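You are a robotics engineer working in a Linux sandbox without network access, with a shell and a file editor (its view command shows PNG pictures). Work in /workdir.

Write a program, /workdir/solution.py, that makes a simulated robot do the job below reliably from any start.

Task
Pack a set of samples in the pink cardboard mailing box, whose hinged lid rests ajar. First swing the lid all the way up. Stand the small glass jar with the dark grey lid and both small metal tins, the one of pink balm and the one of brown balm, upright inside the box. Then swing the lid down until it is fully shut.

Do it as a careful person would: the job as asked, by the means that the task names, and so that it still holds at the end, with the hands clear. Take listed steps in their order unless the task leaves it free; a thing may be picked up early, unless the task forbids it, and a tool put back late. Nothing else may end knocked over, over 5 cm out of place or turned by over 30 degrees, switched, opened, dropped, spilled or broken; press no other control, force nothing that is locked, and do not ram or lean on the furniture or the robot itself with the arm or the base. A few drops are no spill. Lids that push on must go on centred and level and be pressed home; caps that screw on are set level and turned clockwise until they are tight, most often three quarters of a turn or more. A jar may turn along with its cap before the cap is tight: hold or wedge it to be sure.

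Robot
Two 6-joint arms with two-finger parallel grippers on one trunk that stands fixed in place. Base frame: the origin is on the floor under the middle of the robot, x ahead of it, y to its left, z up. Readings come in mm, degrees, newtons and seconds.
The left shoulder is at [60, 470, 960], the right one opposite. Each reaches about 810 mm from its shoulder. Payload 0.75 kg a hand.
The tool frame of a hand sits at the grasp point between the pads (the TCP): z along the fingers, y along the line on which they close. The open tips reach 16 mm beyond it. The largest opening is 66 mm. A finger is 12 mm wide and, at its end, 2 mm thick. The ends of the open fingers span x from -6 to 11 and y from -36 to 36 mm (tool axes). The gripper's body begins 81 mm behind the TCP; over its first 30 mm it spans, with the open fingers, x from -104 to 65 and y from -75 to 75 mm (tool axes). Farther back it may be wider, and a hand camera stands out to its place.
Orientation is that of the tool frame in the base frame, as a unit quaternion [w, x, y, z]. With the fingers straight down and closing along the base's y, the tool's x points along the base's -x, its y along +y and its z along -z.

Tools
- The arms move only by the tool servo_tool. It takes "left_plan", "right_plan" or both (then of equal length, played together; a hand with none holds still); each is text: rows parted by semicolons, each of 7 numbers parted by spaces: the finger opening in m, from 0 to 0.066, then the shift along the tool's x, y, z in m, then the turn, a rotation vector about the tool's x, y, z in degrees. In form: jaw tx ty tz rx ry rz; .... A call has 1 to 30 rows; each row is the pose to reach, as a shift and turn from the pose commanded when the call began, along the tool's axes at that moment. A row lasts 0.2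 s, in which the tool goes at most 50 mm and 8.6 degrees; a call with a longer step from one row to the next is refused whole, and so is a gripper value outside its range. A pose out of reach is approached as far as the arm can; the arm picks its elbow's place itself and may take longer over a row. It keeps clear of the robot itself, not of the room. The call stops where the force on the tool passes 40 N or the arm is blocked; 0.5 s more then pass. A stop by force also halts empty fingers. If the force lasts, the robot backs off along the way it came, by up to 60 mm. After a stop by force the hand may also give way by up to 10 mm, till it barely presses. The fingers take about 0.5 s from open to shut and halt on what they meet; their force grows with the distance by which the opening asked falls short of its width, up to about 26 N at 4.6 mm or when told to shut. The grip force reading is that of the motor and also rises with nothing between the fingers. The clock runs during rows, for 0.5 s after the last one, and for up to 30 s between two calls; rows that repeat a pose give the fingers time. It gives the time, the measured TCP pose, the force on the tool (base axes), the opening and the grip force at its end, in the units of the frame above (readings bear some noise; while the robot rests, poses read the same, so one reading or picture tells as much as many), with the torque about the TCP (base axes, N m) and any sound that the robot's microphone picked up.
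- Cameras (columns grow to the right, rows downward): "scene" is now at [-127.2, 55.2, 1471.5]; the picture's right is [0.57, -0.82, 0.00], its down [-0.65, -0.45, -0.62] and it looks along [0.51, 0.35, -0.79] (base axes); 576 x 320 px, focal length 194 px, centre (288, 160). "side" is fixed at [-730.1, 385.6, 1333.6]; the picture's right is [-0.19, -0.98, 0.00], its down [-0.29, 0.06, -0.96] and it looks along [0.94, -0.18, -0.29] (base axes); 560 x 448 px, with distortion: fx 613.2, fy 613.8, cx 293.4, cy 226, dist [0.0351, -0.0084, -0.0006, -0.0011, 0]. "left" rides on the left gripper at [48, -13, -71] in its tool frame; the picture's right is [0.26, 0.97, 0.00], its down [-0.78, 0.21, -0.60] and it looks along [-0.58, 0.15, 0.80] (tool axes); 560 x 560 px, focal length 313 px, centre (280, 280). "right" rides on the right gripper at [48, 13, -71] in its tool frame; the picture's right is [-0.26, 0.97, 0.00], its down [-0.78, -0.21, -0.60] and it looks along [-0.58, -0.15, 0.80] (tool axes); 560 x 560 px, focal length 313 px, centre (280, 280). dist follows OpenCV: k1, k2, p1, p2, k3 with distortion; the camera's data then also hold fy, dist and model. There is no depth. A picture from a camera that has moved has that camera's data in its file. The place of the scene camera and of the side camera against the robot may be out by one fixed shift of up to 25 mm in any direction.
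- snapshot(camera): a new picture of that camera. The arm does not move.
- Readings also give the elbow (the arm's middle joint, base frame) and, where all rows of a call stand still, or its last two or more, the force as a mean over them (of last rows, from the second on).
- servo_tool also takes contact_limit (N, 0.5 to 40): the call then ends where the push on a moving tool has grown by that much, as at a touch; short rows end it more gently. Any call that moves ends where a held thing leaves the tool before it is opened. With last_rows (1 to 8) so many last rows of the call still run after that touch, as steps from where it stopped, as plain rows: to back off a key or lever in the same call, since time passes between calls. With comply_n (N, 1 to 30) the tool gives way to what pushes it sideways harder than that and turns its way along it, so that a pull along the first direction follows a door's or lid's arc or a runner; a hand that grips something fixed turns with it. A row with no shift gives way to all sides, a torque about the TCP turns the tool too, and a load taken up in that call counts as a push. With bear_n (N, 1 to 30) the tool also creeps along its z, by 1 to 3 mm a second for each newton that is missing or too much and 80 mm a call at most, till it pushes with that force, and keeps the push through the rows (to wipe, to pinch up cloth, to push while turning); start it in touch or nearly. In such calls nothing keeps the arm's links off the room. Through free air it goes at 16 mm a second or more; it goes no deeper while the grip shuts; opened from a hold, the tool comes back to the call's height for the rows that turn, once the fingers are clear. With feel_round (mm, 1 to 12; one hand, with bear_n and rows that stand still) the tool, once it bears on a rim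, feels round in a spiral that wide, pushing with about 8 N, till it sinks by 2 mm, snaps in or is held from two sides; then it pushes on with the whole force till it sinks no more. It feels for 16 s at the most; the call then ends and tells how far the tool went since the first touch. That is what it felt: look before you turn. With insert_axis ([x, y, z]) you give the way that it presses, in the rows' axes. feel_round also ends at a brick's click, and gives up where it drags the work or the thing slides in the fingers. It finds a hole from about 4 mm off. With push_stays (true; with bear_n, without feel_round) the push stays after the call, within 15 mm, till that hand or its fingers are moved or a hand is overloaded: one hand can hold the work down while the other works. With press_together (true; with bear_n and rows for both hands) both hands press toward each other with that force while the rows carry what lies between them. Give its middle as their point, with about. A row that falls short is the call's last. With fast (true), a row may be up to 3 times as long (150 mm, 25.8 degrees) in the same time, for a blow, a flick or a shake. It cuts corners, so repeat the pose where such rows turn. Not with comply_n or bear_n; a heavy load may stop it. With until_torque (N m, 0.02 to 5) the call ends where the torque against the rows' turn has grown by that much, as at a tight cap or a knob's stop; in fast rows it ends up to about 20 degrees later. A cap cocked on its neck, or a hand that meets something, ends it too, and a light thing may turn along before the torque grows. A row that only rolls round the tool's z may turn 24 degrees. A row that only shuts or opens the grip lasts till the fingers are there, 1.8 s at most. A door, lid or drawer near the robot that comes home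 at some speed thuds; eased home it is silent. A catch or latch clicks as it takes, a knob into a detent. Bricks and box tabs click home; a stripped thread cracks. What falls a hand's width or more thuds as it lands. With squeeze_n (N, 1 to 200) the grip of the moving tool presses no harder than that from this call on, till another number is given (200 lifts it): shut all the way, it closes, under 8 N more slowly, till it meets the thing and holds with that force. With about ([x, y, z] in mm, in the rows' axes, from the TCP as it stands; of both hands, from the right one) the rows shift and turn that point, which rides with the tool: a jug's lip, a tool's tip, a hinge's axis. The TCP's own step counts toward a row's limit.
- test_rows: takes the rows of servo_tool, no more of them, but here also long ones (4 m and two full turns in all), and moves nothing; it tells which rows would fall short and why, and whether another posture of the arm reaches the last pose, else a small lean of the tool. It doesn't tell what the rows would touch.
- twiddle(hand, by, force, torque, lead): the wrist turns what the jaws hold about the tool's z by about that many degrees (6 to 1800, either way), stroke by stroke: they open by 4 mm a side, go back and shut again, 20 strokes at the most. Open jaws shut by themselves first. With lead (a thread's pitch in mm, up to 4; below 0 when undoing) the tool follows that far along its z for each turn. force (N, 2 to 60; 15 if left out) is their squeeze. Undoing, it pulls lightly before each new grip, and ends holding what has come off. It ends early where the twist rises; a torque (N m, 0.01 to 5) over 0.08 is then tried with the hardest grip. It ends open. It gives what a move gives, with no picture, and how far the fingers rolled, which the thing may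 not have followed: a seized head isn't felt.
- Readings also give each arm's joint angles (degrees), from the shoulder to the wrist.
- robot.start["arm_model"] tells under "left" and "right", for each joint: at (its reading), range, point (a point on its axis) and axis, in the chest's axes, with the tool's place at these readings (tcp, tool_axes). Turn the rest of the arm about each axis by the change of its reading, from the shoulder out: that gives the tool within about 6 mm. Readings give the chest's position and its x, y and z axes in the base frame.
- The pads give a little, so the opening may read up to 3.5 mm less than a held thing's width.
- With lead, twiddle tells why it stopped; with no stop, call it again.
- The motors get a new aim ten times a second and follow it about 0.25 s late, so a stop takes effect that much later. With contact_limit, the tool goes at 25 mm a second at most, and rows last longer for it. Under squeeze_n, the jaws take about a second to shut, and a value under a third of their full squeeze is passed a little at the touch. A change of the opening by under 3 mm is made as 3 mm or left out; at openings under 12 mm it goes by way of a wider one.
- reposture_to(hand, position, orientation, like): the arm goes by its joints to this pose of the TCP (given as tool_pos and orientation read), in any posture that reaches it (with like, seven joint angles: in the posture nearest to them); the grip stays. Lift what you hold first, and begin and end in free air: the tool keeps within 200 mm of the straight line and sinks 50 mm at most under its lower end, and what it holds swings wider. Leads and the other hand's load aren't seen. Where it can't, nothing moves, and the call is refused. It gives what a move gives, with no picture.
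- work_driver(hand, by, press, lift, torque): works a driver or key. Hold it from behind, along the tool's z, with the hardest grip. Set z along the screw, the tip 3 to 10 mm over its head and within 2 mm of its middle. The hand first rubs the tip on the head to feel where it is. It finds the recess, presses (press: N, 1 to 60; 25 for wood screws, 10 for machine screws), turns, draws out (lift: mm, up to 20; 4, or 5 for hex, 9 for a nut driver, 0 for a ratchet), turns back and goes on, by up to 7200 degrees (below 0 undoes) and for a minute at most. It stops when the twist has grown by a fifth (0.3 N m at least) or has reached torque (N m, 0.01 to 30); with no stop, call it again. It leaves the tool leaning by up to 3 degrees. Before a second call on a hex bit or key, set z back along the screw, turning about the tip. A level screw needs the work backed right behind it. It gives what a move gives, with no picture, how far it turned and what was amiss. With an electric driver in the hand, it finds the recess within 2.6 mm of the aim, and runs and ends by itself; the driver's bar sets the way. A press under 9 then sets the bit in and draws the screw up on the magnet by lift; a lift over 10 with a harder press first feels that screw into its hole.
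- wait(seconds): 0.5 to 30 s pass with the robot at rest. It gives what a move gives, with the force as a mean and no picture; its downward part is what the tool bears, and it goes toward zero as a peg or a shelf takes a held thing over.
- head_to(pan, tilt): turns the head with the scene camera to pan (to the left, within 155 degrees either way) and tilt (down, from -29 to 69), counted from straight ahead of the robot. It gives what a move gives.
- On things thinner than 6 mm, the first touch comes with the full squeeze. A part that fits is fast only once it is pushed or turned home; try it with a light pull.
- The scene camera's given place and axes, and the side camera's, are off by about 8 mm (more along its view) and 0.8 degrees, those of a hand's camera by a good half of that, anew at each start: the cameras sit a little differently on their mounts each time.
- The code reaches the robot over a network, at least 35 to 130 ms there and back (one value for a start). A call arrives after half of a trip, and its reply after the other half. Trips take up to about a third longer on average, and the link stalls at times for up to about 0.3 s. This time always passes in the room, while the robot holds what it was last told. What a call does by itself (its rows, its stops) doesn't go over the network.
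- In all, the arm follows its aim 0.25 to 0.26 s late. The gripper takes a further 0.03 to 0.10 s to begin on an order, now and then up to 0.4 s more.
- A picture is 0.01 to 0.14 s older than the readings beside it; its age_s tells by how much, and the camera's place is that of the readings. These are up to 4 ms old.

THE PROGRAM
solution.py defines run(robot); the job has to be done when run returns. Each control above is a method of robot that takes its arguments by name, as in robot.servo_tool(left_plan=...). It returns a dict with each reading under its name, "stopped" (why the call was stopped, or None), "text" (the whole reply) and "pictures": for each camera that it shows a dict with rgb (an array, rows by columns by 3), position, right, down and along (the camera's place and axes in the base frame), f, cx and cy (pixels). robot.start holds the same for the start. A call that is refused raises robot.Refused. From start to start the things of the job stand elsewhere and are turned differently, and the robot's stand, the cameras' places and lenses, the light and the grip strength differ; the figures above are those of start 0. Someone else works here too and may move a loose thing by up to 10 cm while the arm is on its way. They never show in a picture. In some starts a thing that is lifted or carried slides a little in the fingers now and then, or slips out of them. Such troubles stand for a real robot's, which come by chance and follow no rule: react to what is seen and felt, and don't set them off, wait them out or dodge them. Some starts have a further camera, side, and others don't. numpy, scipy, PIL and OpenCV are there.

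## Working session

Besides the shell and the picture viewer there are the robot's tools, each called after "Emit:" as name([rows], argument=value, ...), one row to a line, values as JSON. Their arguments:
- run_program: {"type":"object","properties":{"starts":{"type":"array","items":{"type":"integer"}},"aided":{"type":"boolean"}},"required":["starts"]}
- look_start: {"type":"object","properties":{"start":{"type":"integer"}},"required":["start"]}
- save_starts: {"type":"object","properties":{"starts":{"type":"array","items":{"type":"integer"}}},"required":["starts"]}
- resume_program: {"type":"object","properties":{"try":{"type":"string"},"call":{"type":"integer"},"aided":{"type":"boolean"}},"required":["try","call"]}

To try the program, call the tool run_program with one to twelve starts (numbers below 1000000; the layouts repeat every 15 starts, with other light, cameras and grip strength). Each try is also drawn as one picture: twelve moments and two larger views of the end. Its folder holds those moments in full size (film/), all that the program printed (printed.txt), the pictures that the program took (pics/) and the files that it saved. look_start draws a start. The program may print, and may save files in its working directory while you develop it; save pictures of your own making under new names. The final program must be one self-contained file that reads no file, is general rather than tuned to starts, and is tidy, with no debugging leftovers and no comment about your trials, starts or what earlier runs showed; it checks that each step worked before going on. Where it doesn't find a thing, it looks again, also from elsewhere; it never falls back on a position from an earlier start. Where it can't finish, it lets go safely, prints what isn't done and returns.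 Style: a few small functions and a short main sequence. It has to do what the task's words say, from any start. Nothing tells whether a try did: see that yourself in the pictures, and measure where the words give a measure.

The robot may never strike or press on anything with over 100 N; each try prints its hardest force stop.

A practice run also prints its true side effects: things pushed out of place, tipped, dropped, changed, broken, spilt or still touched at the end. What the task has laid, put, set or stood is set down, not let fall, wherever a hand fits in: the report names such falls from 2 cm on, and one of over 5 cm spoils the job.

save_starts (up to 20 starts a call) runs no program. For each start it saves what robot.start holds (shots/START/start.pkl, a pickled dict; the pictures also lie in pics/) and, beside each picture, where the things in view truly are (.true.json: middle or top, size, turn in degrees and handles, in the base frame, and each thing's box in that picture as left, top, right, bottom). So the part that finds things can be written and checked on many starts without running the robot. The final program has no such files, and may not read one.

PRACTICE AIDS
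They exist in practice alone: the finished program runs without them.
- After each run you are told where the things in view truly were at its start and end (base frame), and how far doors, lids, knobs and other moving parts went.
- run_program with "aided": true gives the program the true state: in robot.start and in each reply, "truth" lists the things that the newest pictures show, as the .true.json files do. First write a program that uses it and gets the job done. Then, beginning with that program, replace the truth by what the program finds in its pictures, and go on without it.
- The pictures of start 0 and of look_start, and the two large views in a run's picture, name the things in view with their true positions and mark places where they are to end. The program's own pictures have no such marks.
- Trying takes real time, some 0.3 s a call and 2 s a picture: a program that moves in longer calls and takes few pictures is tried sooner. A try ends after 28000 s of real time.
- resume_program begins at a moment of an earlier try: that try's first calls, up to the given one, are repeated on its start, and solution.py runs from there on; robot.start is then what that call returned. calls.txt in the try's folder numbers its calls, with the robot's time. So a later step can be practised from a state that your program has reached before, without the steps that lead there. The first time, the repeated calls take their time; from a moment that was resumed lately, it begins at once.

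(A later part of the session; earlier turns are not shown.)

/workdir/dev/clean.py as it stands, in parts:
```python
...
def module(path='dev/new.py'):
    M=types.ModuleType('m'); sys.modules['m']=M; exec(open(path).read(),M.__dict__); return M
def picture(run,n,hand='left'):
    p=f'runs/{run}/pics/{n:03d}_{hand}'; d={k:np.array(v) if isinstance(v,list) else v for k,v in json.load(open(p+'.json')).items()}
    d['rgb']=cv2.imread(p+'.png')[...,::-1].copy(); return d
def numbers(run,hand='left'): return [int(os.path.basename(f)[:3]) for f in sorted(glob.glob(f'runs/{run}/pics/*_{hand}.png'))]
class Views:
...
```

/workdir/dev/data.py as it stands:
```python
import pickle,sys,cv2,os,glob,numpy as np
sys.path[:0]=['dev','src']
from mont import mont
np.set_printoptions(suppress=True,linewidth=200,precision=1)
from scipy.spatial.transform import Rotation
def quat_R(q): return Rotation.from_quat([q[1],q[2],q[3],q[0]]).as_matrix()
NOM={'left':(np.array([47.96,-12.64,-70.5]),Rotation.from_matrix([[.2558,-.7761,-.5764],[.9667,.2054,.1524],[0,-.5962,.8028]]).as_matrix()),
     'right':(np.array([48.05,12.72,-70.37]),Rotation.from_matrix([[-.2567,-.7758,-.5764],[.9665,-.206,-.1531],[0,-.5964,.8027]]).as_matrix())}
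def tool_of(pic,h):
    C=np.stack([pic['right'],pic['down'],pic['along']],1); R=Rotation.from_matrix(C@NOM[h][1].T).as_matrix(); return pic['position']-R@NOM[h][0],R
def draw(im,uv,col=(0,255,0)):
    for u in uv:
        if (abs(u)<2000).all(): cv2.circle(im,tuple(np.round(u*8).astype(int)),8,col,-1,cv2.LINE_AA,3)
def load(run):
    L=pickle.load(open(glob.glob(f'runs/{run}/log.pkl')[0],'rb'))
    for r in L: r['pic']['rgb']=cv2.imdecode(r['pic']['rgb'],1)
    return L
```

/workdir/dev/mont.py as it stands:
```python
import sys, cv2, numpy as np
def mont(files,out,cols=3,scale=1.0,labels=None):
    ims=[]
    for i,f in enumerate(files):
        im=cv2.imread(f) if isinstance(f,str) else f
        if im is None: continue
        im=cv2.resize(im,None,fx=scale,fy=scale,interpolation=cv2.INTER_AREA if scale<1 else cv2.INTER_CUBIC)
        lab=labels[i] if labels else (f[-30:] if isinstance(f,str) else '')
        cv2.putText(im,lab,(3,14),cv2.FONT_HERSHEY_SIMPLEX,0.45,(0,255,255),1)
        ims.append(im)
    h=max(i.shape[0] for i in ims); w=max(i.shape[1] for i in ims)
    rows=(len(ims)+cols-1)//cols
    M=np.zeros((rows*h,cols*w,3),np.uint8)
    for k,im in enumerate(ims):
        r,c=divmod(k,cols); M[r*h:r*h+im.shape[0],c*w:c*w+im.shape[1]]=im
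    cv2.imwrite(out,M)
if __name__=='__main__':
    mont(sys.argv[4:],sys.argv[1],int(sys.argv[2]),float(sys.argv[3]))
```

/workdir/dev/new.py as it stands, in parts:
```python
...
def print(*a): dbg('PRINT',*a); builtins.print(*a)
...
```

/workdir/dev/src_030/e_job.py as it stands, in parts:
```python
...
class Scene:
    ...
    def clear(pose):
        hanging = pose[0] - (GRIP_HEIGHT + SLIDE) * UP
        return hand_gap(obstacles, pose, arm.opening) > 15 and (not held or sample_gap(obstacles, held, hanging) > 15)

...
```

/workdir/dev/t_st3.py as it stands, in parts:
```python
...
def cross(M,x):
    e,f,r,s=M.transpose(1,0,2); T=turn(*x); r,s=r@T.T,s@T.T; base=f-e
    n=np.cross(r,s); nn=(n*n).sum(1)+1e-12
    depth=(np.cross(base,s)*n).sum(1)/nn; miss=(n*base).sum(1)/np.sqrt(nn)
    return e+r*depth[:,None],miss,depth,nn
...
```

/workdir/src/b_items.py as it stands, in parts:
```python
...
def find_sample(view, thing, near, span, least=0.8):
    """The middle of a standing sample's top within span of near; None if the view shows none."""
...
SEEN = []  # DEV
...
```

Emit:
run_program(starts=[354,356,357,358,359,360,361,362,363,364])

```text
start 354: the program ran to its end; ended at 319 s after 217 calls; force stops 0; side effects: none; picture: runs/050_start354/film.png
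truly, at the start (base frame, mm): pink mailer lid middle [453.0, 330.0, 847.0], turned to 29.3 degrees (shut 0.0, open 130.0); sample jar middle [410.0, 110.0, 774.0], turned -90.0 degrees; pink mailer inside top [450.0, 330.0, 753.0], turned -90.0 degrees; balm tin middle [410.0, -30.0, 771.0], turned -90.0 degrees; balm tin middle [497.0, 191.0, 771.0], turned 66.0 degrees; glass cleaner spray trigger middle [480.0, -253.0, 975.0], turned to -0.0 degrees (shut 0.0, open 20.0); glass cleaner spray middle [480.0, -290.0, 885.0], turned -90.0 degrees; card reader middle [530.0, -460.0, 761.0], turned -78.0 degrees; airbrush compressor vent valve middle [693.0, -150.0, 939.0], turned to 0.0 degrees (shut 0.0, open 90.0); pink mailer middle [450.0, 330.0, 780.0], turned -90.0 degrees
truly, at the end (base frame, mm): pink mailer lid middle [441.0, 329.0, 812.0], turned to -0.0 degrees (shut 0.0, open 130.0); sample jar middle [440.0, 383.0, 777.0], turned -111.0 degrees; balm tin middle [447.0, 326.0, 774.0], turned -123.0 degrees; balm tin middle [447.0, 265.0, 774.0], turned -102.0 degrees; lid middle [440.0, 383.0, 798.0], turned -111.0 degrees; pink mailer middle [447.0, 329.0, 780.0], turned -90.0 degrees; eye shadow palette lid middle [606.0, 546.0, 805.0], turned to 105.0 degrees (shut 0.0, open 125.0); eye shadow palette middle [550.0, 540.0, 756.0], turned -84.0 degrees; glass cleaner spray trigger middle [480.0, -253.0, 975.0], turned to -0.0 degrees (shut 0.0, open 20.0); lip gloss middle [530.0, 690.0, 802.0], turned -90.0 degrees; lip gloss middle [500.0, 730.0, 802.0], turned -90.0 degrees; glass cleaner spray middle [480.0, -290.0, 885.0], turned -90.0 degrees; bulb mirror middle [790.0, 470.0, 985.0], turned -90.0 degrees; lip gloss middle [530.0, 770.0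, 802.0], turned -90.0 degrees; card reader middle [530.0, -460.0, 761.0], turned -78.0 degrees; microfibre cloth middle [635.0, 167.0, 753.0], its own corners [[562.0, 246.0, 754.0], [558.0, 99.0, 753.0], [705.0, 91.0, 755.0], [709.0, 238.0, 754.0]], 100% lying open
truly, parts that move: pink mailer lid turns from 0 (shut) to 130 (open) degrees: 29.3 at the start, -0 to 130 on the way, -0 at the end; glass cleaner spray trigger turns from 0 (shut) to 20 (open) degrees: -0 at the start, -0 to -0 on the way, -0 at the end; airbrush compressor vent valve turns from 0 (shut) to 90 (open) degrees: 0 at the start, 0 to 0 on the way, 0 at the end; eye shadow palette lid turns from 0 (shut) to 125 (open) degrees: 105 at the start, 105 to 105 on the way, 105 at the end; bulb mirror power switch slides from 0 (shut) to 18 (open) mm: 0 at the start, 0 to 0 on the way, 0 at the end; airbrush air slider slides from 0 (shut) to 18 (open) mm: 0 at the start, 0 to 0 on the way, 0 at the end; airbrush compressor power switch slides from 0 (shut) to 18 (open) mm: 0 at the start, 0 to 0 on the way, 0 at the end; mirror table blushers drawer slides from 0 (shut) to 330 (open) mm: 0 at the start, 0 to 0 on the way, 0 at the end
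Done: the samples stand in the box and its lid is shut.

start 356: the program ran to its end; ended at 276 s after 184 calls; force stops 0; side effects: none; picture: runs/050_start356/film.png
truly, at the start (base frame, mm): pink mailer lid middle [403.0, 330.0, 847.0], turned to 29.3 degrees (shut 0.0, open 130.0); sample jar middle [360.0, 110.0, 774.0], turned -90.0 degrees; pink mailer inside top [400.0, 330.0, 753.0], turned -90.0 degrees; balm tin middle [379.0, 46.0, 771.0], turned -1.0 degrees; balm tin middle [442.0, 183.0, 771.0], turned -64.0 degrees; glass cleaner spray trigger middle [430.0, -253.0, 975.0], turned to -0.0 degrees (shut 0.0, open 20.0); glass cleaner spray middle [430.0, -290.0, 885.0], turned -90.0 degrees; card reader middle [480.0, -460.0, 761.0], turned -78.0 degrees; pink mailer middle [400.0, 330.0, 780.0], turned -90.0 degrees; airbrush compressor vent valve middle [643.0, -150.0, 939.0], turned to 0.0 degrees (shut 0.0, open 90.0); eye shadow palette lid middle [556.0, 546.0, 805.0], turned to 105.0 degrees (shut 0.0, open 125.0); card reader charger middle [730.0, -450.0, 768.0], turned -90.0 degrees; airbrush compressor power switch middle [596.0, -111.0, 898.0], slid to 0.0 (shut 0.0, open 18.0); eye shadow palette middle [500.0, 540.0, 756.0], turned -84.0 degrees; lip gloss middle [480.0, 690.0, 802.0], turned -90.0 degrees
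truly, at the end (base frame, mm): pink mailer lid middle [398.0, 329.0, 812.0], turned to -0.0 degrees (shut 0.0, open 130.0); sample jar middle [396.0, 383.0, 777.0], turned -105.0 degrees; balm tin middle [398.0, 326.0, 774.0], turned -45.0 degrees; balm tin middle [395.0, 268.0, 774.0], turned 104.0 degrees; lid middle [396.0, 383.0, 798.0], turned -105.0 degrees; pink mailer middle [404.0, 329.0, 780.0], turned -89.0 degrees; eye shadow palette lid middle [556.0, 546.0, 805.0], turned to 105.0 degrees (shut 0.0, open 125.0); eye shadow palette middle [500.0, 540.0, 756.0], turned -84.0 degrees; glass cleaner spray trigger middle [430.0, -253.0, 975.0], turned to -0.0 degrees (shut 0.0, open 20.0); lip gloss middle [480.0, 690.0, 802.0], turned -90.0 degrees; lip gloss middle [450.0, 730.0, 802.0], turned -90.0 degrees; glass cleaner spray middle [430.0, -290.0, 885.0], turned -90.0 degrees; bulb mirror middle [740.0, 470.0, 985.0], turned -90.0 degrees; lip gloss middle [480.0, 770.0, 802.0], turned -90.0 degrees; card reader middle [480.0, -460.0, 761.0], turned -78.0 degrees; microfibre cloth middle [585.0, 167.0, 753.0], its own corners [[512.0, 246.0, 754.0], [508.0, 99.0, 753.0], [655.0, 91.0, 755.0], [659.0, 238.0, 754.0]], 100% lying open
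truly, parts that move: pink mailer lid turns from 0 (shut) to 130 (open) degrees: 29.3 at the start, -0 to 130 on the way, -0 at the end; glass cleaner spray trigger turns from 0 (shut) to 20 (open) degrees: -0 at the start, -0 to -0 on the way, -0 at the end; airbrush compressor vent valve turns from 0 (shut) to 90 (open) degrees: 0 at the start, 0 to 0 on the way, 0 at the end; eye shadow palette lid turns from 0 (shut) to 125 (open) degrees: 105 at the start, 105 to 105 on the way, 105 at the end; airbrush compressor power switch slides from 0 (shut) to 18 (open) mm: 0 at the start, 0 to 0 on the way, 0 at the end; bulb mirror power switch slides from 0 (shut) to 18 (open) mm: 0 at the start, 0 to 0 on the way, 0 at the end; airbrush air slider slides from 0 (shut) to 18 (open) mm: 0 at the start, 0 to 0 on the way, 0 at the end
Done: the samples stand in the box and its lid is shut.

start 357: the program ran to its end; ended at 286 s after 181 calls; force stops 0; side effects: none; picture: runs/050_start357/film.png
truly, at the start (base frame, mm): pink mailer lid middle [403.0, 330.0, 847.0], turned to 29.3 degrees (shut 0.0, open 130.0); sample jar middle [360.0, 110.0, 774.0], turned -90.0 degrees; pink mailer inside top [400.0, 330.0, 753.0], turned -90.0 degrees; balm tin middle [342.0, 4.0, 771.0], turned -95.0 degrees; balm tin middle [470.0, 191.0, 771.0], turned 101.0 degrees; airbrush air slider middle [504.0, 17.0, 864.0], slid to 0.0 (shut 0.0, open 18.0); lid middle [360.0, 110.0, 795.0], turned -90.0 degrees; airbrush middle [471.0, 25.0, 814.0], turned -120.0 degrees; glass cleaner spray trigger middle [430.0, -253.0, 975.0], turned to -0.0 degrees (shut 0.0, open 20.0); air hose middle [471.0, -89.0, 763.0]; airbrush holder middle [480.0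, 20.0, 767.0], turned -120.0 degrees; airbrush compressor power switch middle [596.0, -111.0, 898.0], slid to 0.0 (shut 0.0, open 18.0); glass cleaner spray middle [430.0, -290.0, 885.0], turned -90.0 degrees; airbrush compressor vent valve middle [643.0, -150.0, 939.0], turned to 0.0 degrees (shut 0.0, open 90.0); pink mailer middle [400.0, 330.0, 780.0], turned -90.0 degrees; microfibre cloth middle [585.0, 167.0, 753.0], its own corners [[512.0, 246.0, 754.0], [508.0, 99.0, 753.0], [655.0, 91.0, 755.0], [659.0, 238.0, 754.0]], 100% lying open
truly, at the end (base frame, mm): pink mailer lid middle [385.0, 326.0, 812.0], turned to -0.0 degrees (shut 0.0, open 130.0); pink mailer inside top [391.0, 326.0, 753.0], turned -90.0 degrees; balm tin middle [395.0, 317.0, 774.0], turned -96.0 degrees; balm tin middle [393.0, 260.0, 774.0], turned -71.0 degrees; lid middle [389.0, 377.0, 798.0], turned 119.0 degrees; pink mailer middle [391.0, 326.0, 780.0], turned -90.0 degrees; eye shadow palette lid middle [556.0, 546.0, 805.0], turned to 105.0 degrees (shut 0.0, open 125.0); eye shadow palette middle [500.0, 540.0, 756.0], turned -84.0 degrees; glass cleaner spray trigger middle [430.0, -253.0, 975.0], turned to -0.0 degrees (shut 0.0, open 20.0); lip gloss middle [480.0, 690.0, 802.0], turned -90.0 degrees; lip gloss middle [450.0, 730.0, 802.0], turned -90.0 degrees; glass cleaner spray middle [430.0, -290.0, 885.0], turned -90.0 degrees; lip gloss middle [480.0, 770.0, 802.0], turned -90.0 degrees; bulb mirror middle [740.0, 470.0, 985.0], turned -90.0 degrees; card reader middle [480.0, -460.0, 761.0], turned -78.0 degrees; microfibre cloth middle [585.0, 167.0, 753.0], its own corners [[512.0, 246.0, 754.0], [508.0, 99.0, 753.0], [655.0, 91.0, 755.0], [659.0, 238.0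, 754.0]], 100% lying open
truly, parts that move: pink mailer lid turns from 0 (shut) to 130 (open) degrees: 29.3 at the start, -0 to 130 on the way, -0 at the end; airbrush air slider slides from 0 (shut) to 18 (open) mm: 0 at the start, 0 to 0 on the way, 0 at the end; glass cleaner spray trigger turns from 0 (shut) to 20 (open) degrees: -0 at the start, -0 to -0 on the way, -0 at the end; airbrush compressor power switch slides from 0 (shut) to 18 (open) mm: 0 at the start, 0 to 0 on the way, 0 at the end; airbrush compressor vent valve turns from 0 (shut) to 90 (open) degrees: 0 at the start, 0 to 0 on the way, 0 at the end; eye shadow palette lid turns from 0 (shut) to 125 (open) degrees: 105 at the start, 105 to 105 on the way, 105 at the end; bulb mirror power switch slides from 0 (shut) to 18 (open) mm: 0 at the start, 0 to 0 on the way, 0 at the end; mirror table blushers drawer slides from 0 (shut) to 330 (open) mm: 0 at the start, 0 to 0 on the way, 0 at the end
Done: the samples stand in the box and its lid is shut.

start 358: the program ran to its end; ended at 258 s after 174 calls; force stops 0; side effects: none; picture: runs/050_start358/film.png
truly, at the start (base frame, mm): pink mailer lid middle [403.0, 330.0, 847.0], turned to 29.3 degrees (shut 0.0, open 130.0); sample jar middle [360.0, 110.0, 774.0], turned -90.0 degrees; pink mailer inside top [400.0, 330.0, 753.0], turned -90.0 degrees; balm tin middle [359.0, 33.0, 771.0], turned 167.0 degrees; balm tin middle [403.0, 174.0, 771.0], turned 80.0 degrees; glass cleaner spray trigger middle [430.0, -253.0, 975.0], turned to -0.0 degrees (shut 0.0, open 20.0); glass cleaner spray middle [430.0, -290.0, 885.0], turned -90.0 degrees; card reader middle [480.0, -460.0, 761.0], turned -78.0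 degrees; pink mailer middle [400.0, 330.0, 780.0], turned -90.0 degrees; airbrush compressor vent valve middle [643.0, -150.0, 939.0], turned to 0.0 degrees (shut 0.0, open 90.0); card reader charger middle [730.0, -450.0, 768.0], turned -90.0 degrees; airbrush compressor power switch middle [596.0, -111.0, 898.0], slid to 0.0 (shut 0.0, open 18.0); eye shadow palette lid middle [556.0, 546.0, 805.0], turned to 105.0 degrees (shut 0.0, open 125.0); lid middle [360.0, 110.0, 795.0], turned -90.0 degrees
truly, at the end (base frame, mm): pink mailer lid middle [388.0, 328.0, 812.0], turned to -0.0 degrees (shut 0.0, open 130.0); sample jar middle [393.0, 382.0, 777.0], turned -91.0 degrees; pink mailer inside top [394.0, 328.0, 753.0], turned -91.0 degrees; balm tin middle [396.0, 324.0, 774.0], turned -148.0 degrees; balm tin middle [394.0, 267.0, 774.0], turned 95.0 degrees; lid middle [393.0, 382.0, 798.0], turned -91.0 degrees; pink mailer middle [394.0, 328.0, 780.0], turned -91.0 degrees; eye shadow palette lid middle [556.0, 546.0, 805.0], turned to 105.0 degrees (shut 0.0, open 125.0); glass cleaner spray trigger middle [430.0, -253.0, 975.0], turned to -0.0 degrees (shut 0.0, open 20.0); eye shadow palette middle [500.0, 540.0, 756.0], turned -84.0 degrees; lip gloss middle [480.0, 690.0, 802.0], turned -90.0 degrees; glass cleaner spray middle [430.0, -290.0, 885.0], turned -90.0 degrees; lip gloss middle [450.0, 730.0, 802.0], turned -90.0 degrees; bulb mirror middle [740.0, 470.0, 985.0], turned -90.0 degrees; lip gloss middle [480.0, 770.0, 802.0], turned -90.0 degrees; card reader middle [480.0, -460.0, 761.0], turned -78.0 degrees
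truly, parts that move: pink mailer lid turns from 0 (shut) to 130 (open) degrees: 29.3 at the start, -0 to 130 on the way, -0 at the end; glass cleaner spray trigger turns from 0 (shut) to 20 (open) degrees: -0 at the start, -0 to -0 on the way, -0 at the end; airbrush compressor vent valve turns from 0 (shut) to 90 (open) degrees: 0 at the start, 0 to 0 on the way, 0 at the end; airbrush compressor power switch slides from 0 (shut) to 18 (open) mm: 0 at the start, 0 to 0 on the way, 0 at the end; eye shadow palette lid turns from 0 (shut) to 125 (open) degrees: 105 at the start, 105 to 105 on the way, 105 at the end; bulb mirror power switch slides from 0 (shut) to 18 (open) mm: 0 at the start, 0 to 0 on the way, 0 at the end; airbrush air slider slides from 0 (shut) to 18 (open) mm: 0 at the start, 0 to 0 on the way, 0 at the end
Done: the samples stand in the box and its lid is shut.

start 359: the program ran to its end; ended at 350 s after 253 calls; force stops 0; side effects: none; picture: runs/050_start359/film.png
truly, at the start (base frame, mm): pink mailer lid middle [403.0, 330.0, 847.0], turned to 29.3 degrees (shut 0.0, open 130.0); sample jar middle [360.0, 110.0, 774.0], turned -90.0 degrees; pink mailer inside top [400.0, 330.0, 753.0], turned -90.0 degrees; balm tin middle [345.0, -59.0, 771.0], turned 110.0 degrees; balm tin middle [471.0, 120.0, 771.0], turned 97.0 degrees; glass cleaner spray trigger middle [430.0, -253.0, 975.0], turned to -0.0 degrees (shut 0.0, open 20.0); glass cleaner spray middle [430.0, -290.0, 885.0], turned -90.0 degrees; card reader middle [480.0, -460.0, 761.0], turned -78.0 degrees; pink mailer middle [400.0, 330.0, 780.0], turned -90.0 degrees; eye shadow palette lid middle [556.0, 546.0, 805.0], turned to 105.0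 degrees (shut 0.0, open 125.0); eye shadow palette middle [500.0, 540.0, 756.0], turned -84.0 degrees; airbrush compressor vent valve middle [643.0, -150.0, 939.0], turned to 0.0 degrees (shut 0.0, open 90.0); lip gloss middle [480.0, 690.0, 802.0], turned -90.0 degrees; card reader charger middle [730.0, -450.0, 768.0], turned -90.0 degrees; lid middle [360.0, 110.0, 795.0], turned -90.0 degrees; lip gloss middle [450.0, 730.0, 802.0], turned -90.0 degrees
truly, at the end (base frame, mm): pink mailer lid middle [384.0, 328.0, 812.0], turned to -0.0 degrees (shut 0.0, open 130.0); sample jar middle [385.0, 381.0, 777.0], turned -77.0 degrees; balm tin middle [390.0, 322.0, 774.0], turned 114.0 degrees; balm tin middle [386.0, 267.0, 774.0], turned 133.0 degrees; lid middle [385.0, 381.0, 798.0], turned -77.0 degrees; pink mailer middle [390.0, 328.0, 780.0], turned -91.0 degrees; eye shadow palette lid middle [556.0, 546.0, 805.0], turned to 105.0 degrees (shut 0.0, open 125.0); glass cleaner spray trigger middle [430.0, -253.0, 975.0], turned to -0.0 degrees (shut 0.0, open 20.0); eye shadow palette middle [500.0, 540.0, 756.0], turned -84.0 degrees; lip gloss middle [480.0, 690.0, 802.0], turned -90.0 degrees; glass cleaner spray middle [430.0, -290.0, 885.0], turned -90.0 degrees; lip gloss middle [450.0, 730.0, 802.0], turned -90.0 degrees; lip gloss middle [480.0, 770.0, 802.0], turned -90.0 degrees; card reader middle [480.0, -460.0, 761.0], turned -78.0 degrees; bulb mirror middle [740.0, 470.0, 985.0], turned -90.0 degrees; bulb mirror power switch middle [666.0, 619.0, 800.0], slid to 0.0 (shut 0.0, open 18.0)
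truly, parts that move: pink mailer lid turns from 0 (shut) to 130 (open) degrees: 29.3 at the start, -0 to 130 on the way, -0 at the end; glass cleaner spray trigger turns from 0 (shut) to 20 (open) degrees: -0 at the start, -0 to -0 on the way, -0 at the end; eye shadow palette lid turns from 0 (shut) to 125 (open) degrees: 105 at the start, 105 to 105 on the way, 105 at the end; airbrush compressor vent valve turns from 0 (shut) to 90 (open) degrees: 0 at the start, 0 to 0 on the way, 0 at the end; bulb mirror power switch slides from 0 (shut) to 18 (open) mm: 0 at the start, 0 to 0 on the way, 0 at the end; airbrush air slider slides from 0 (shut) to 18 (open) mm: 0 at the start, 0 to 0 on the way, 0 at the end; airbrush compressor power switch slides from 0 (shut) to 18 (open) mm: 0 at the start, 0 to 0 on the way, 0 at the end; mirror table blushers drawer slides from 0 (shut) to 330 (open) mm: 0 at the start, 0 to 0 on the way, 0 at the end
Trying again: the tin of pink balm is not where it was
Done: the samples stand in the box and its lid is shut.

start 360: the program ran to its end; ended at 408 s after 319 calls; force stops 0; side effects: none; picture: runs/050_start360/film.png
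truly, at the start (base frame, mm): pink mailer lid middle [403.0, 330.0, 847.0], turned to 29.3 degrees (shut 0.0, open 130.0); sample jar middle [360.0, 110.0, 774.0], turned -90.0 degrees; pink mailer inside top [400.0, 330.0, 753.0], turned -90.0 degrees; balm tin middle [368.0, -82.0, 771.0], turned 149.0 degrees; balm tin middle [365.0, 191.0, 771.0], turned 0.0 degrees; glass cleaner spray trigger middle [430.0, -253.0, 975.0], turned to -0.0 degrees (shut 0.0, open 20.0); glass cleaner spray middle [430.0, -290.0, 885.0], turned -90.0 degrees; card reader middle [480.0, -460.0, 761.0], turned -78.0 degrees; pink mailer middle [400.0, 330.0, 780.0], turned -90.0 degrees; lid middle [360.0, 110.0, 795.0], turned -90.0 degrees; airbrush compressor vent valve middle [643.0, -150.0, 939.0], turned to 0.0 degrees (shut 0.0, open 90.0); card reader charger middle [730.0, -450.0, 768.0], turned -90.0 degrees; airbrush compressor power switch middle [596.0, -111.0, 898.0], slid to 0.0 (shut 0.0, open 18.0); eye shadow palette middle [500.0, 540.0, 756.0], turned -84.0 degrees
truly, at the end (base frame, mm): pink mailer lid middle [391.0, 329.0, 812.0], turned to -0.0 degrees (shut 0.0, open 130.0); sample jar middle [394.0, 382.0, 777.0], turned -109.0 degrees; balm tin middle [391.0, 267.0, 774.0], turned 145.0 degrees; balm tin middle [398.0, 322.0, 774.0], turned 2.0 degrees; lid middle [394.0, 382.0, 798.0], turned -109.0 degrees; pink mailer middle [397.0, 328.0, 780.0], turned -91.0 degrees; eye shadow palette lid middle [556.0, 546.0, 805.0], turned to 105.0 degrees (shut 0.0, open 125.0); eye shadow palette middle [500.0, 540.0, 756.0], turned -84.0 degrees; glass cleaner spray trigger middle [430.0, -253.0, 975.0], turned to -0.0 degrees (shut 0.0, open 20.0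); lip gloss middle [480.0, 690.0, 802.0], turned -90.0 degrees; lip gloss middle [450.0, 730.0, 802.0], turned -90.0 degrees; glass cleaner spray middle [430.0, -290.0, 885.0], turned -90.0 degrees; bulb mirror middle [740.0, 470.0, 985.0], turned -90.0 degrees; lip gloss middle [480.0, 770.0, 802.0], turned -90.0 degrees; bulb mirror power switch middle [666.0, 619.0, 800.0], slid to 0.0 (shut 0.0, open 18.0); card reader middle [480.0, -460.0, 761.0], turned -78.0 degrees
truly, parts that move: pink mailer lid turns from 0 (shut) to 130 (open) degrees: 29.3 at the start, -0 to 130 on the way, -0 at the end; glass cleaner spray trigger turns from 0 (shut) to 20 (open) degrees: -0 at the start, -0 to -0 on the way, -0 at the end; airbrush compressor vent valve turns from 0 (shut) to 90 (open) degrees: 0 at the start, 0 to 0 on the way, 0 at the end; airbrush compressor power switch slides from 0 (shut) to 18 (open) mm: 0 at the start, 0 to 0 on the way, 0 at the end; eye shadow palette lid turns from 0 (shut) to 125 (open) degrees: 105 at the start, 105 to 105 on the way, 105 at the end; bulb mirror power switch slides from 0 (shut) to 18 (open) mm: 0 at the start, 0 to 0 on the way, 0 at the end; airbrush air slider slides from 0 (shut) to 18 (open) mm: 0 at the start, 0 to 0 on the way, 0 at the end; mirror table blushers drawer slides from 0 (shut) to 330 (open) mm: 0 at the start, 0 to 0 on the way, 0 at the end
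Trying again: the tin of pink balm is not where it was
Trying again: the tin of pink balm is not where it was
Trying again: the tin of pink balm is not where it was
Done: the samples stand in the box and its lid is shut.

start 361: the program ran to its end; ended at 249 s after 166 calls; force stops 0; side effects: none; picture: runs/050_start361/film.png
truly, at the start (base frame, mm): pink mailer lid middle [453.0, 330.0, 847.0], turned to 29.3 degrees (shut 0.0, open 130.0); sample jar middle [410.0, 110.0, 774.0], turned -90.0 degrees; pink mailer inside top [450.0, 330.0, 753.0], turned -90.0 degrees; balm tin middle [411.0, 35.0, 771.0], turned 174.0 degrees; balm tin middle [489.0, 123.0, 771.0], turned -85.0 degrees; glass cleaner spray trigger middle [480.0, -253.0, 975.0], turned to -0.0 degrees (shut 0.0, open 20.0); glass cleaner spray middle [480.0, -290.0, 885.0], turned -90.0 degrees; card reader middle [530.0, -460.0, 761.0], turned -78.0 degrees; pink mailer middle [450.0, 330.0, 780.0], turned -90.0 degrees; lid middle [410.0, 110.0, 795.0], turned -90.0 degrees; airbrush compressor vent valve middle [693.0, -150.0, 939.0], turned to 0.0 degrees (shut 0.0, open 90.0)
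truly, at the end (base frame, mm): pink mailer lid middle [445.0, 328.0, 812.0], turned to -0.0 degrees (shut 0.0, open 130.0); sample jar middle [454.0, 384.0, 777.0], turned -43.0 degrees; balm tin middle [451.0, 326.0, 774.0], turned 130.0 degrees; balm tin middle [452.0, 269.0, 774.0], turned -81.0 degrees; lid middle [454.0, 384.0, 798.0], turned -43.0 degrees; pink mailer middle [451.0, 328.0, 780.0], turned -90.0 degrees; eye shadow palette lid middle [606.0, 546.0, 805.0], turned to 105.0 degrees (shut 0.0, open 125.0); eye shadow palette middle [550.0, 540.0, 756.0], turned -84.0 degrees; glass cleaner spray trigger middle [480.0, -253.0, 975.0], turned to -0.0 degrees (shut 0.0, open 20.0); lip gloss middle [530.0, 690.0, 802.0], turned -90.0 degrees; lip gloss middle [500.0, 730.0, 802.0], turned -90.0 degrees; glass cleaner spray middle [480.0, -290.0, 885.0], turned -90.0 degrees; bulb mirror middle [790.0, 470.0, 985.0], turned -90.0 degrees; lip gloss middle [530.0, 770.0, 802.0], turned -90.0 degrees; card reader middle [530.0, -460.0, 761.0], turned -78.0 degrees; microfibre cloth middle [635.0, 167.0, 753.0], its own corners [[562.0, 246.0, 754.0], [558.0, 99.0, 753.0], [705.0, 91.0, 755.0], [709.0, 238.0, 754.0]], 100% lying open
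truly, parts that move: pink mailer lid turns from 0 (shut) to 130 (open) degrees: 29.3 at the start, -0 to 130 on the way, -0 at the end; glass cleaner spray trigger turns from 0 (shut) to 20 (open) degrees: -0 at the start, -0 to -0 on the way, -0 at the end; airbrush compressor vent valve turns from 0 (shut) to 90 (open) degrees: 0 at the start, 0 to 0 on the way, 0 at the end; eye shadow palette lid turns from 0 (shut) to 125 (open) degrees: 105 at the start, 105 to 105 on the way, 105 at the end; bulb mirror power switch slides from 0 (shut) to 18 (open) mm: 0 at the start, 0 to 0 on the way, 0 at the end; airbrush air slider slides from 0 (shut) to 18 (open) mm: 0 at the start, 0 to 0 on the way, 0 at the end; airbrush compressor power switch slides from 0 (shut) to 18 (open) mm: 0 at the start, 0 to 0 on the way, 0 at the end
Done: the samples stand in the box and its lid is shut.

start 362: the program ran to its end; ended at 280 s after 203 calls; force stops 0; side effects: none; picture: runs/050_start362/film.png
truly, at the start (base frame, mm): pink mailer lid middle [453.0, 330.0, 847.0], turned to 29.3 degrees (shut 0.0, open 130.0); sample jar middle [410.0, 110.0, 774.0], turned -90.0 degrees; pink mailer inside top [450.0, 330.0, 753.0], turned -90.0 degrees; balm tin middle [392.0, -5.0, 771.0], turned 64.0 degrees; balm tin middle [427.0, 170.0, 771.0], turned 92.0 degrees; lid middle [410.0, 110.0, 795.0], turned -90.0 degrees; airbrush air slider middle [554.0, 17.0, 864.0], slid to 0.0 (shut 0.0, open 18.0); airbrush middle [521.0, 25.0, 814.0], turned -120.0 degrees; glass cleaner spray trigger middle [480.0, -253.0, 975.0], turned to -0.0 degrees (shut 0.0, open 20.0); pink mailer middle [450.0, 330.0, 780.0], turned -90.0 degrees; airbrush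 holder middle [530.0, 20.0, 767.0], turned -120.0 degrees; air hose middle [521.0, -89.0, 763.0]; eye shadow palette lid middle [606.0, 546.0, 805.0], turned to 105.0 degrees (shut 0.0, open 125.0); airbrush compressor power switch middle [646.0, -111.0, 898.0], slid to 0.0 (shut 0.0, open 18.0); eye shadow palette middle [550.0, 540.0, 756.0], turned -84.0 degrees; glass cleaner spray middle [480.0, -290.0, 885.0], turned -90.0 degrees
truly, at the end (base frame, mm): pink mailer lid middle [438.0, 326.0, 812.0], turned to -0.0 degrees (shut 0.0, open 130.0); sample jar middle [447.0, 382.0, 777.0], turned -74.0 degrees; pink mailer inside top [444.0, 326.0, 753.0], turned -90.0 degrees; balm tin middle [448.0, 324.0, 774.0], turned 64.0 degrees; balm tin middle [448.0, 263.0, 774.0], turned 79.0 degrees; lid middle [447.0, 382.0, 798.0], turned -74.0 degrees; pink mailer middle [444.0, 326.0, 780.0], turned -90.0 degrees; eye shadow palette lid middle [606.0, 546.0, 805.0], turned to 105.0 degrees (shut 0.0, open 125.0); eye shadow palette middle [550.0, 540.0, 756.0], turned -84.0 degrees; lip gloss middle [530.0, 690.0, 802.0], turned -90.0 degrees; glass cleaner spray trigger middle [480.0, -253.0, 975.0], turned to -0.0 degrees (shut 0.0, open 20.0); lip gloss middle [500.0, 730.0, 802.0], turned -90.0 degrees; glass cleaner spray middle [480.0, -290.0, 885.0], turned -90.0 degrees; lip gloss middle [530.0, 770.0, 802.0], turned -90.0 degrees; bulb mirror middle [790.0, 470.0, 985.0], turned -90.0 degrees; card reader middle [530.0, -460.0, 761.0], turned -78.0 degrees
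truly, parts that move: pink mailer lid turns from 0 (shut) to 130 (open) degrees: 29.3 at the start, -0 to 130 on the way, -0 at the end; airbrush air slider slides from 0 (shut) to 18 (open) mm: 0 at the start, 0 to 0 on the way, 0 at the end; glass cleaner spray trigger turns from 0 (shut) to 20 (open) degrees: -0 at the start, -0 to -0 on the way, -0 at the end; eye shadow palette lid turns from 0 (shut) to 125 (open) degrees: 105 at the start, 105 to 105 on the way, 105 at the end; airbrush compressor power switch slides from 0 (shut) to 18 (open) mm: 0 at the start, 0 to 0 on the way, 0 at the end; bulb mirror power switch slides from 0 (shut) to 18 (open) mm: 0 at the start, 0 to 0 on the way, 0 at the end; airbrush compressor vent valve turns from 0 (shut) to 90 (open) degrees: 0 at the start, 0 to 0 on the way, 0 at the end; mirror table blushers drawer slides from 0 (shut) to 330 (open) mm: 0 at the start, 0 to 0 on the way, 0 at the end
Trying again: the tin of brown balm is not where it was
Done: the samples stand in the box and its lid is shut.

start 363: the program ran to its end; ended at 434 s after 313 calls; force stops 0; side effects: none; picture: runs/050_start363/film.png
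truly, at the start (base frame, mm): pink mailer lid middle [353.0, 330.0, 847.0], turned to 29.3 degrees (shut 0.0, open 130.0); sample jar middle [310.0, 110.0, 774.0], turned -90.0 degrees; pink mailer inside top [350.0, 330.0, 753.0], turned -90.0 degrees; balm tin middle [303.0, -160.0, 771.0], turned -17.0 degrees; balm tin middle [310.0, 182.0, 771.0], turned 83.0 degrees; airbrush air slider middle [454.0, 17.0, 864.0], slid to 0.0 (shut 0.0, open 18.0); airbrush middle [421.0, 25.0, 814.0], turned -120.0 degrees; lid middle [310.0, 110.0, 795.0], turned -90.0 degrees; glass cleaner spray trigger middle [380.0, -253.0, 975.0], turned to -0.0 degrees (shut 0.0, open 20.0); airbrush compressor power switch middle [546.0, -111.0, 898.0], slid to 0.0 (shut 0.0, open 18.0); airbrush holder middle [430.0, 20.0, 767.0], turned -120.0 degrees; air hose middle [421.0, -89.0, 763.0]; airbrush compressor vent valve middle [593.0, -150.0, 939.0], turned to 0.0 degrees (shut 0.0, open 90.0); pink mailer middle [350.0, 330.0, 780.0], turned -90.0 degrees; glass cleaner spray middle [380.0, -290.0, 885.0], turned -90.0 degrees; eye shadow palette lid middle [506.0, 546.0, 805.0], turned to 105.0 degrees (shut 0.0, open 125.0)
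truly, at the end (base frame, mm): pink mailer lid middle [340.0, 324.0, 812.0], turned to -0.0 degrees (shut 0.0, open 130.0); sample jar middle [349.0, 383.0, 777.0], turned -92.0 degrees; pink mailer inside top [346.0, 324.0, 753.0], turned -90.0 degrees; balm tin middle [353.0, 321.0, 774.0], turned 87.0 degrees; balm tin middle [356.0, 265.0, 774.0], turned -95.0 degrees; lid middle [349.0, 383.0, 798.0], turned -92.0 degrees; glass cleaner spray trigger middle [380.0, -253.0, 975.0], turned to -0.0 degrees (shut 0.0, open 20.0); pink mailer middle [346.0, 324.0, 780.0], turned -90.0 degrees; eye shadow palette lid middle [506.0, 546.0, 805.0], turned to 105.0 degrees (shut 0.0, open 125.0); eye shadow palette middle [450.0, 540.0, 756.0], turned -84.0 degrees; glass cleaner spray middle [380.0, -290.0, 885.0], turned -90.0 degrees; lip gloss middle [430.0, 690.0, 802.0], turned -90.0 degrees; lip gloss middle [400.0, 730.0, 802.0], turned -90.0 degrees; card reader middle [430.0, -460.0, 761.0], turned -78.0 degrees; bulb mirror middle [690.0, 470.0, 985.0], turned -90.0 degrees; lip gloss middle [430.0, 770.0, 802.0], turned -90.0 degrees
truly, parts that move: pink mailer lid turns from 0 (shut) to 130 (open) degrees: 29.3 at the start, -0 to 130 on the way, -0 at the end; airbrush air slider slides from 0 (shut) to 18 (open) mm: 0 at the start, 0 to 0 on the way, 0 at the end; glass cleaner spray trigger turns from 0 (shut) to 20 (open) degrees: -0 at the start, -0 to -0 on the way, -0 at the end; airbrush compressor power switch slides from 0 (shut) to 18 (open) mm: 0 at the start, 0 to 0 on the way, 0 at the end; airbrush compressor vent valve turns from 0 (shut) to 90 (open) degrees: 0 at the start, 0 to 0 on the way, 0 at the end; eye shadow palette lid turns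 from 0 (shut) to 125 (open) degrees: 105 at the start, 105 to 105 on the way, 105 at the end; bulb mirror power switch slides from 0 (shut) to 18 (open) mm: 0 at the start, 0 to 0 on the way, 0 at the end; mirror table blushers drawer slides from 0 (shut) to 330 (open) mm: 0 at the start, 0 to 0 on the way, 0 at the end
Trying again: the left arm cannot reach [304. -25. 821.]
Trying again: the tin of brown balm is not where it was
Done: the samples stand in the box and its lid is shut.

start 364: the program ran to its end; ended at 269 s after 193 calls; force stops 0; side effects: none; picture: runs/050_start364/film.png
truly, at the start (base frame, mm): pink mailer lid middle [353.0, 380.0, 847.0], turned to 29.3 degrees (shut 0.0, open 130.0); sample jar middle [310.0, 160.0, 774.0], turned -90.0 degrees; pink mailer inside top [350.0, 380.0, 753.0], turned -90.0 degrees; balm tin middle [310.0, 20.0, 771.0], turned -90.0 degrees; balm tin middle [292.0, 231.0, 771.0], turned 128.0 degrees; glass cleaner spray trigger middle [380.0, -203.0, 975.0], turned to -0.0 degrees (shut 0.0, open 20.0); card reader middle [430.0, -410.0, 761.0], turned -78.0 degrees; glass cleaner spray middle [380.0, -240.0, 885.0], turned -90.0 degrees; pink mailer middle [350.0, 380.0, 780.0], turned -90.0 degrees; bulb mirror middle [690.0, 520.0, 985.0], turned -90.0 degrees; eye shadow palette lid middle [506.0, 596.0, 805.0], turned to 105.0 degrees (shut 0.0, open 125.0); eye shadow palette middle [450.0, 590.0, 756.0], turned -84.0 degrees; card reader charger middle [680.0, -400.0, 768.0], turned -90.0 degrees; lid middle [310.0, 160.0, 795.0], turned -90.0 degrees; microfibre cloth middle [535.0, 217.0, 753.0], its own corners [[462.0, 296.0, 754.0], [458.0, 149.0, 753.0], [605.0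, 141.0, 755.0], [609.0, 288.0, 754.0]], 100% lying open; lip gloss middle [430.0, 740.0, 802.0], turned -90.0 degrees
truly, at the end (base frame, mm): pink mailer lid middle [336.0, 376.0, 812.0], turned to -0.0 degrees (shut 0.0, open 130.0); sample jar middle [341.0, 431.0, 777.0], turned -91.0 degrees; pink mailer inside top [342.0, 376.0, 753.0], turned -90.0 degrees; balm tin middle [343.0, 370.0, 774.0], turned -89.0 degrees; balm tin middle [343.0, 314.0, 774.0], turned 130.0 degrees; lid middle [341.0, 431.0, 798.0], turned -91.0 degrees; pink mailer middle [342.0, 376.0, 780.0], turned -90.0 degrees; eye shadow palette lid middle [506.0, 596.0, 805.0], turned to 105.0 degrees (shut 0.0, open 125.0); eye shadow palette middle [450.0, 590.0, 756.0], turned -84.0 degrees; glass cleaner spray trigger middle [380.0, -203.0, 975.0], turned to -0.0 degrees (shut 0.0, open 20.0); lip gloss middle [430.0, 740.0, 802.0], turned -90.0 degrees; lip gloss middle [400.0, 780.0, 802.0], turned -90.0 degrees; glass cleaner spray middle [380.0, -240.0, 885.0], turned -90.0 degrees; card reader middle [430.0, -410.0, 761.0], turned -78.0 degrees; bulb mirror middle [690.0, 520.0, 985.0], turned -90.0 degrees; lip gloss middle [430.0, 820.0, 802.0], turned -90.0 degrees
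truly, parts that move: pink mailer lid turns from 0 (shut) to 130 (open) degrees: 29.3 at the start, 0 to 130 on the way, -0 at the end; glass cleaner spray trigger turns from 0 (shut) to 20 (open) degrees: -0 at the start, -0 to -0 on the way, -0 at the end; eye shadow palette lid turns from 0 (shut) to 125 (open) degrees: 105 at the start, 105 to 105 on the way, 105 at the end; airbrush air slider slides from 0 (shut) to 18 (open) mm: 0 at the start, 0 to 0 on the way, 0 at the end; bulb mirror power switch slides from 0 (shut) to 18 (open) mm: 0 at the start, 0 to 0 on the way, 0 at the end; airbrush compressor power switch slides from 0 (shut) to 18 (open) mm: 0 at the start, 0 to 0 on the way, 0 at the end; airbrush compressor vent valve turns from 0 (shut) to 90 (open) degrees: 0 at the start, 0 to 0 on the way, 0 at the end; mirror table blushers drawer slides from 0 (shut) to 330 (open) mm: 0 at the start, 0 to 0 on the way, 0 at the end
Done: the samples stand in the box and its lid is shut.
```

```bash
cd /workdir && cp solution.py dev/sol_050.py && mkdir -p dev/src_050 && cp src/*.py dev/src_050/; cat dev/clean.py; ls runs/050_start360 runs/050_start360/pics | head -30; sed -n 1,12p runs/050_start360/calls.txt | cut -c1-200
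```

```text
"""views of a clean run, rebuilt from its pictures"""
import sys,types,json
sys.path.insert(0,'dev')
from data import *
cv2.setNumThreads(1)
def module(path='dev/new.py'):
    M=types.ModuleType('m'); sys.modules['m']=M; exec(open(path).read(),M.__dict__); return M
def picture(run,n,hand='left'):
    p=f'runs/{run}/pics/{n:03d}_{hand}'; d={k:np.array(v) if isinstance(v,list) else v for k,v in json.load(open(p+'.json')).items()}
    d['rgb']=cv2.imread(p+'.png')[...,::-1].copy(); return d
def numbers(run,hand='left'): return [int(os.path.basename(f)[:3]) for f in sorted(glob.glob(f'runs/{run}/pics/*_{hand}.png'))]
class Views:
    def __init__(s,M,run,gain=1):
        s.M,s.run,s.N=M,run,numbers(run); s.pics={n:picture(run,n) for n in s.N}
        for p in s.pics.values(): p['rgb']=np.uint8(np.clip(p['rgb']*np.float32(gain),0,255))
        s.casts=[M.colour_cast(s.pics[n]) for n in s.N]; s.mount=NOM['left']
        V=[s(n,hide=False) for n in s.N[1:7]]
        s.mount,s.q=M.fit_mount(V[0].changed(light=np.mean([v.light for v in V],0)))
    def __call__(s,n,opening=66,hide=True):
        p=s.pics[n]; tcp,axes=tool_of(p,'left'); v=s.M.View(p,np.median(s.casts[:s.N.index(n)+1],0),tcp,axes,s.mount,opening)
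        if hide: s.M.hide_fingers(v)
        return v
runs/050_start360:
calls.txt
film
film.png
pics
printed.txt
solution.py

runs/050_start360/pics:
000_left.json
000_left.png
000_right.json
000_right.png
000_scene.json
000_scene.png
000_side.json
000_side.png
005_left.json
005_left.png
008_left.json
008_left.png
011_left.json
011_left.png
019_left.json
019_left.png
021_left.json
021_left.png
024_left.json
024_left.png
026_left.json
1 0.8 s reposture_to
2 2.8 s servo_tool
3 3.9 s servo_tool
4 4.7 s reposture_to
5 4.7 s snapshot
6 8.5 s servo_tool
7 8.6 s snapshot
8 15.0 s servo_tool
9 15.0 s snapshot
10 18.7 s servo_tool
11 23.7 s servo_tool
12 26.1 s servo_tool
```

View /workdir/runs/050_start360/film.png

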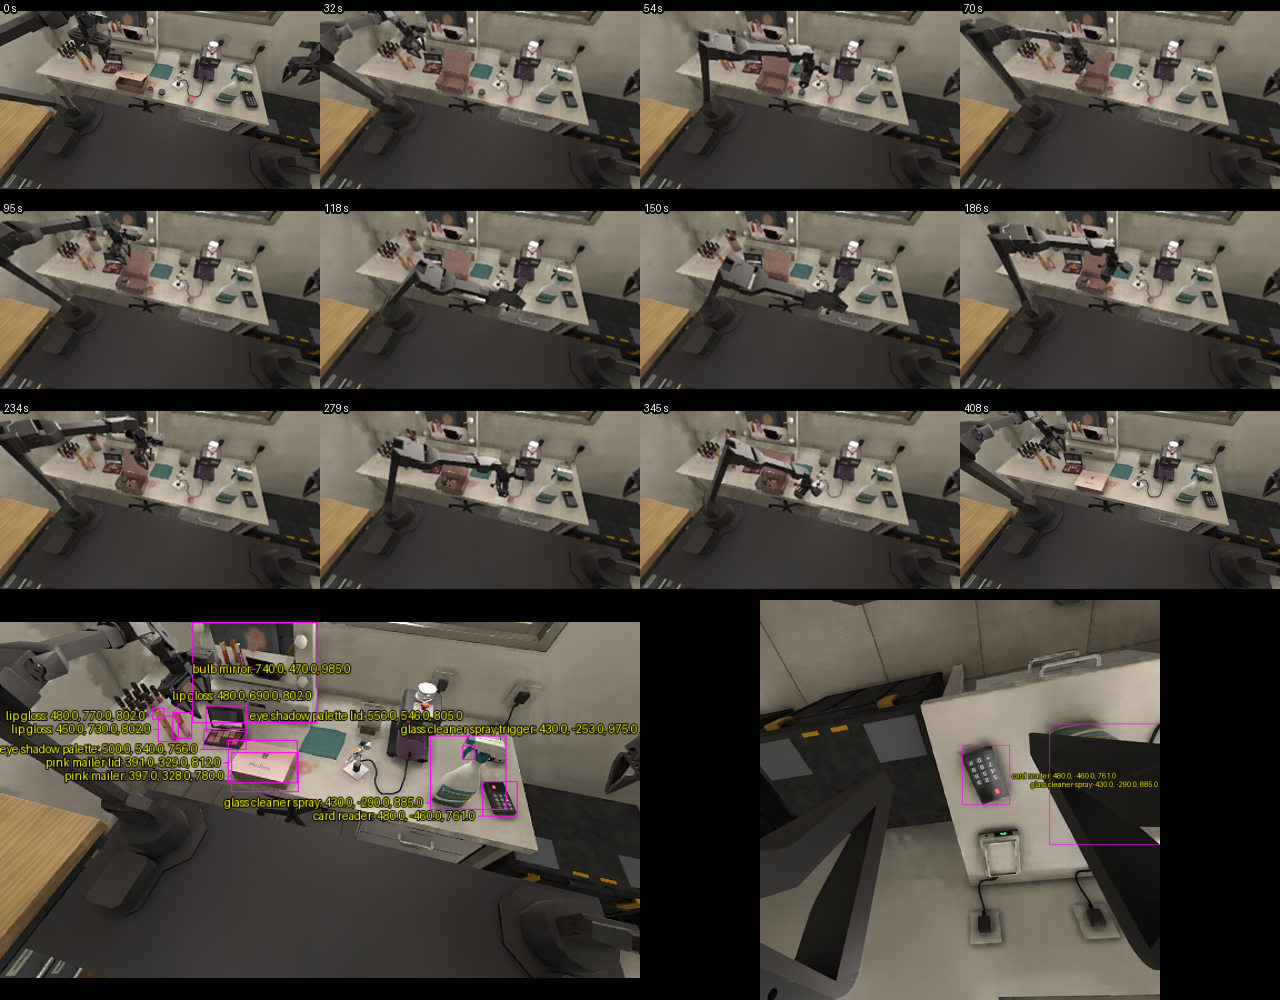

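```bash
cd /workdir && cat dev/mk.sh && sh dev/mk.sh && cat > dev/t_poses.py <<'E'
import sys; sys.path.insert(0,'dev')
from clean import *
run=sys.argv[1]
for n in numbers(run):
    tcp,axes=tool_of(picture(run,n),'left')
    if tcp[2]<985: print(n,tcp.round(),'head %.0f lean %.0f'%(np.degrees(np.arctan2(*np.cross(axes[:,1],[0,0,1])[1::-1])),np.degrees(np.arccos(-axes[2,2]))))
E
python dev/t_poses.py 050_start360
```

```text
#!/bin/sh
cat src/a_vision.py src/b_items.py src/d_arm.py src/e_job.py dev/tail.py > dev/new.py
11 [282. 324. 900.] head 5 lean 45
47 [342.  98. 908.] head -76 lean 1
49 [351. 107. 837.] head -77 lean 0
51 [355. 109. 796.] head -76 lean 0
59 [392. 383. 886.] head -91 lean 0
105 [271. -69. 887.] head -17 lean 35
107 [329. -75. 811.] head -17 lean 35
142 [272. -68. 888.] head -18 lean 35
144 [329. -79. 815.] head -18 lean 35
178 [352. 181. 914.] head -92 lean 1
180 [358. 186. 842.] head -92 lean 1
182 [359. 190. 794.] head -92 lean 0
189 [396. 383. 888.] head -92 lean 1
233 [326.   4. 870.] head -77 lean 45
235 [363. -33. 819.] head -77 lean 45
267 [336. -34. 903.] head -78 lean 26
269 [353. -57. 831.] head -77 lean 25
271 [366. -72. 797.] head -77 lean 25
318 [340.  90. 914.] head -108 lean 0
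320 [342. 101. 838.] head -108 lean 0
322 [351. 104. 797.] head -108 lean 0
328 [390. 383. 886.] head -93 lean 1
```

```bash
cd /workdir && P=runs/050_start360/pics; python dev/mont.py /tmp/m.png 3 0.75 $P/105_left.png $P/107_left.png $P/144_left.png $P/233_left.png $P/235_left.png $P/269_left.png && cat > dev/t_360.py <<'E'
import sys; sys.path.insert(0,'dev')
from clean import *
M=module(); V=Views(M,'050_start360')
np.set_printoptions(precision=2,suppress=True)
for a in (105,142,233,267):
    top=np.array([368,-82,792.])
    for n,span in ((a,28),(a+2,16)):
        M.SEEN.clear(); v=V(n); s=M.find_sample(v,M.PINK_TIN,top,span,least=0.65)
        print(n,s,[(t.round(1),round(q,2),c,round(float(sc),2),bool(h)) for t,q,c,sc,h in M.SEEN])
        if s is not None: top=s
E
python dev/t_360.py
```

```text
105 [365.94 -78.56 780.75] [(array([365.9, -78.6, 780.8]), np.float64(0.96), 48, 0.39, True)]
107 [368.53 -76.56 786.39] [(array([368.5, -76.6, 786.4]), np.float64(0.81), 48, 0.39, True)]
142 [366.8  -78.61 780.4 ] [(array([366.8, -78.6, 780.4]), np.float64(1.0), 48, 0.4, True)]
144 [367.69 -76.81 786.85] [(array([367.7, -76.8, 786.8]), np.float64(1.0), 48, 0.38, True)]
233 [381.15 -69.93 794.93] [(array([381.1, -69.9, 794.9]), np.float64(1.0), 48, 0.4, True)]
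235 [380.43 -71.02 795.22] [(array([380.4, -71. , 795.2]), np.float64(1.0), 48, 0.39, True)]
267 [367.87 -80.7  797.14] [(array([367.9, -80.7, 797.1]), np.float64(1.0), 48, 0.4, True)]
269 [370.34 -78.   797.24] [(array([370.3, -78. , 797.2]), np.float64(1.0), 48, 0.4, True)]
```

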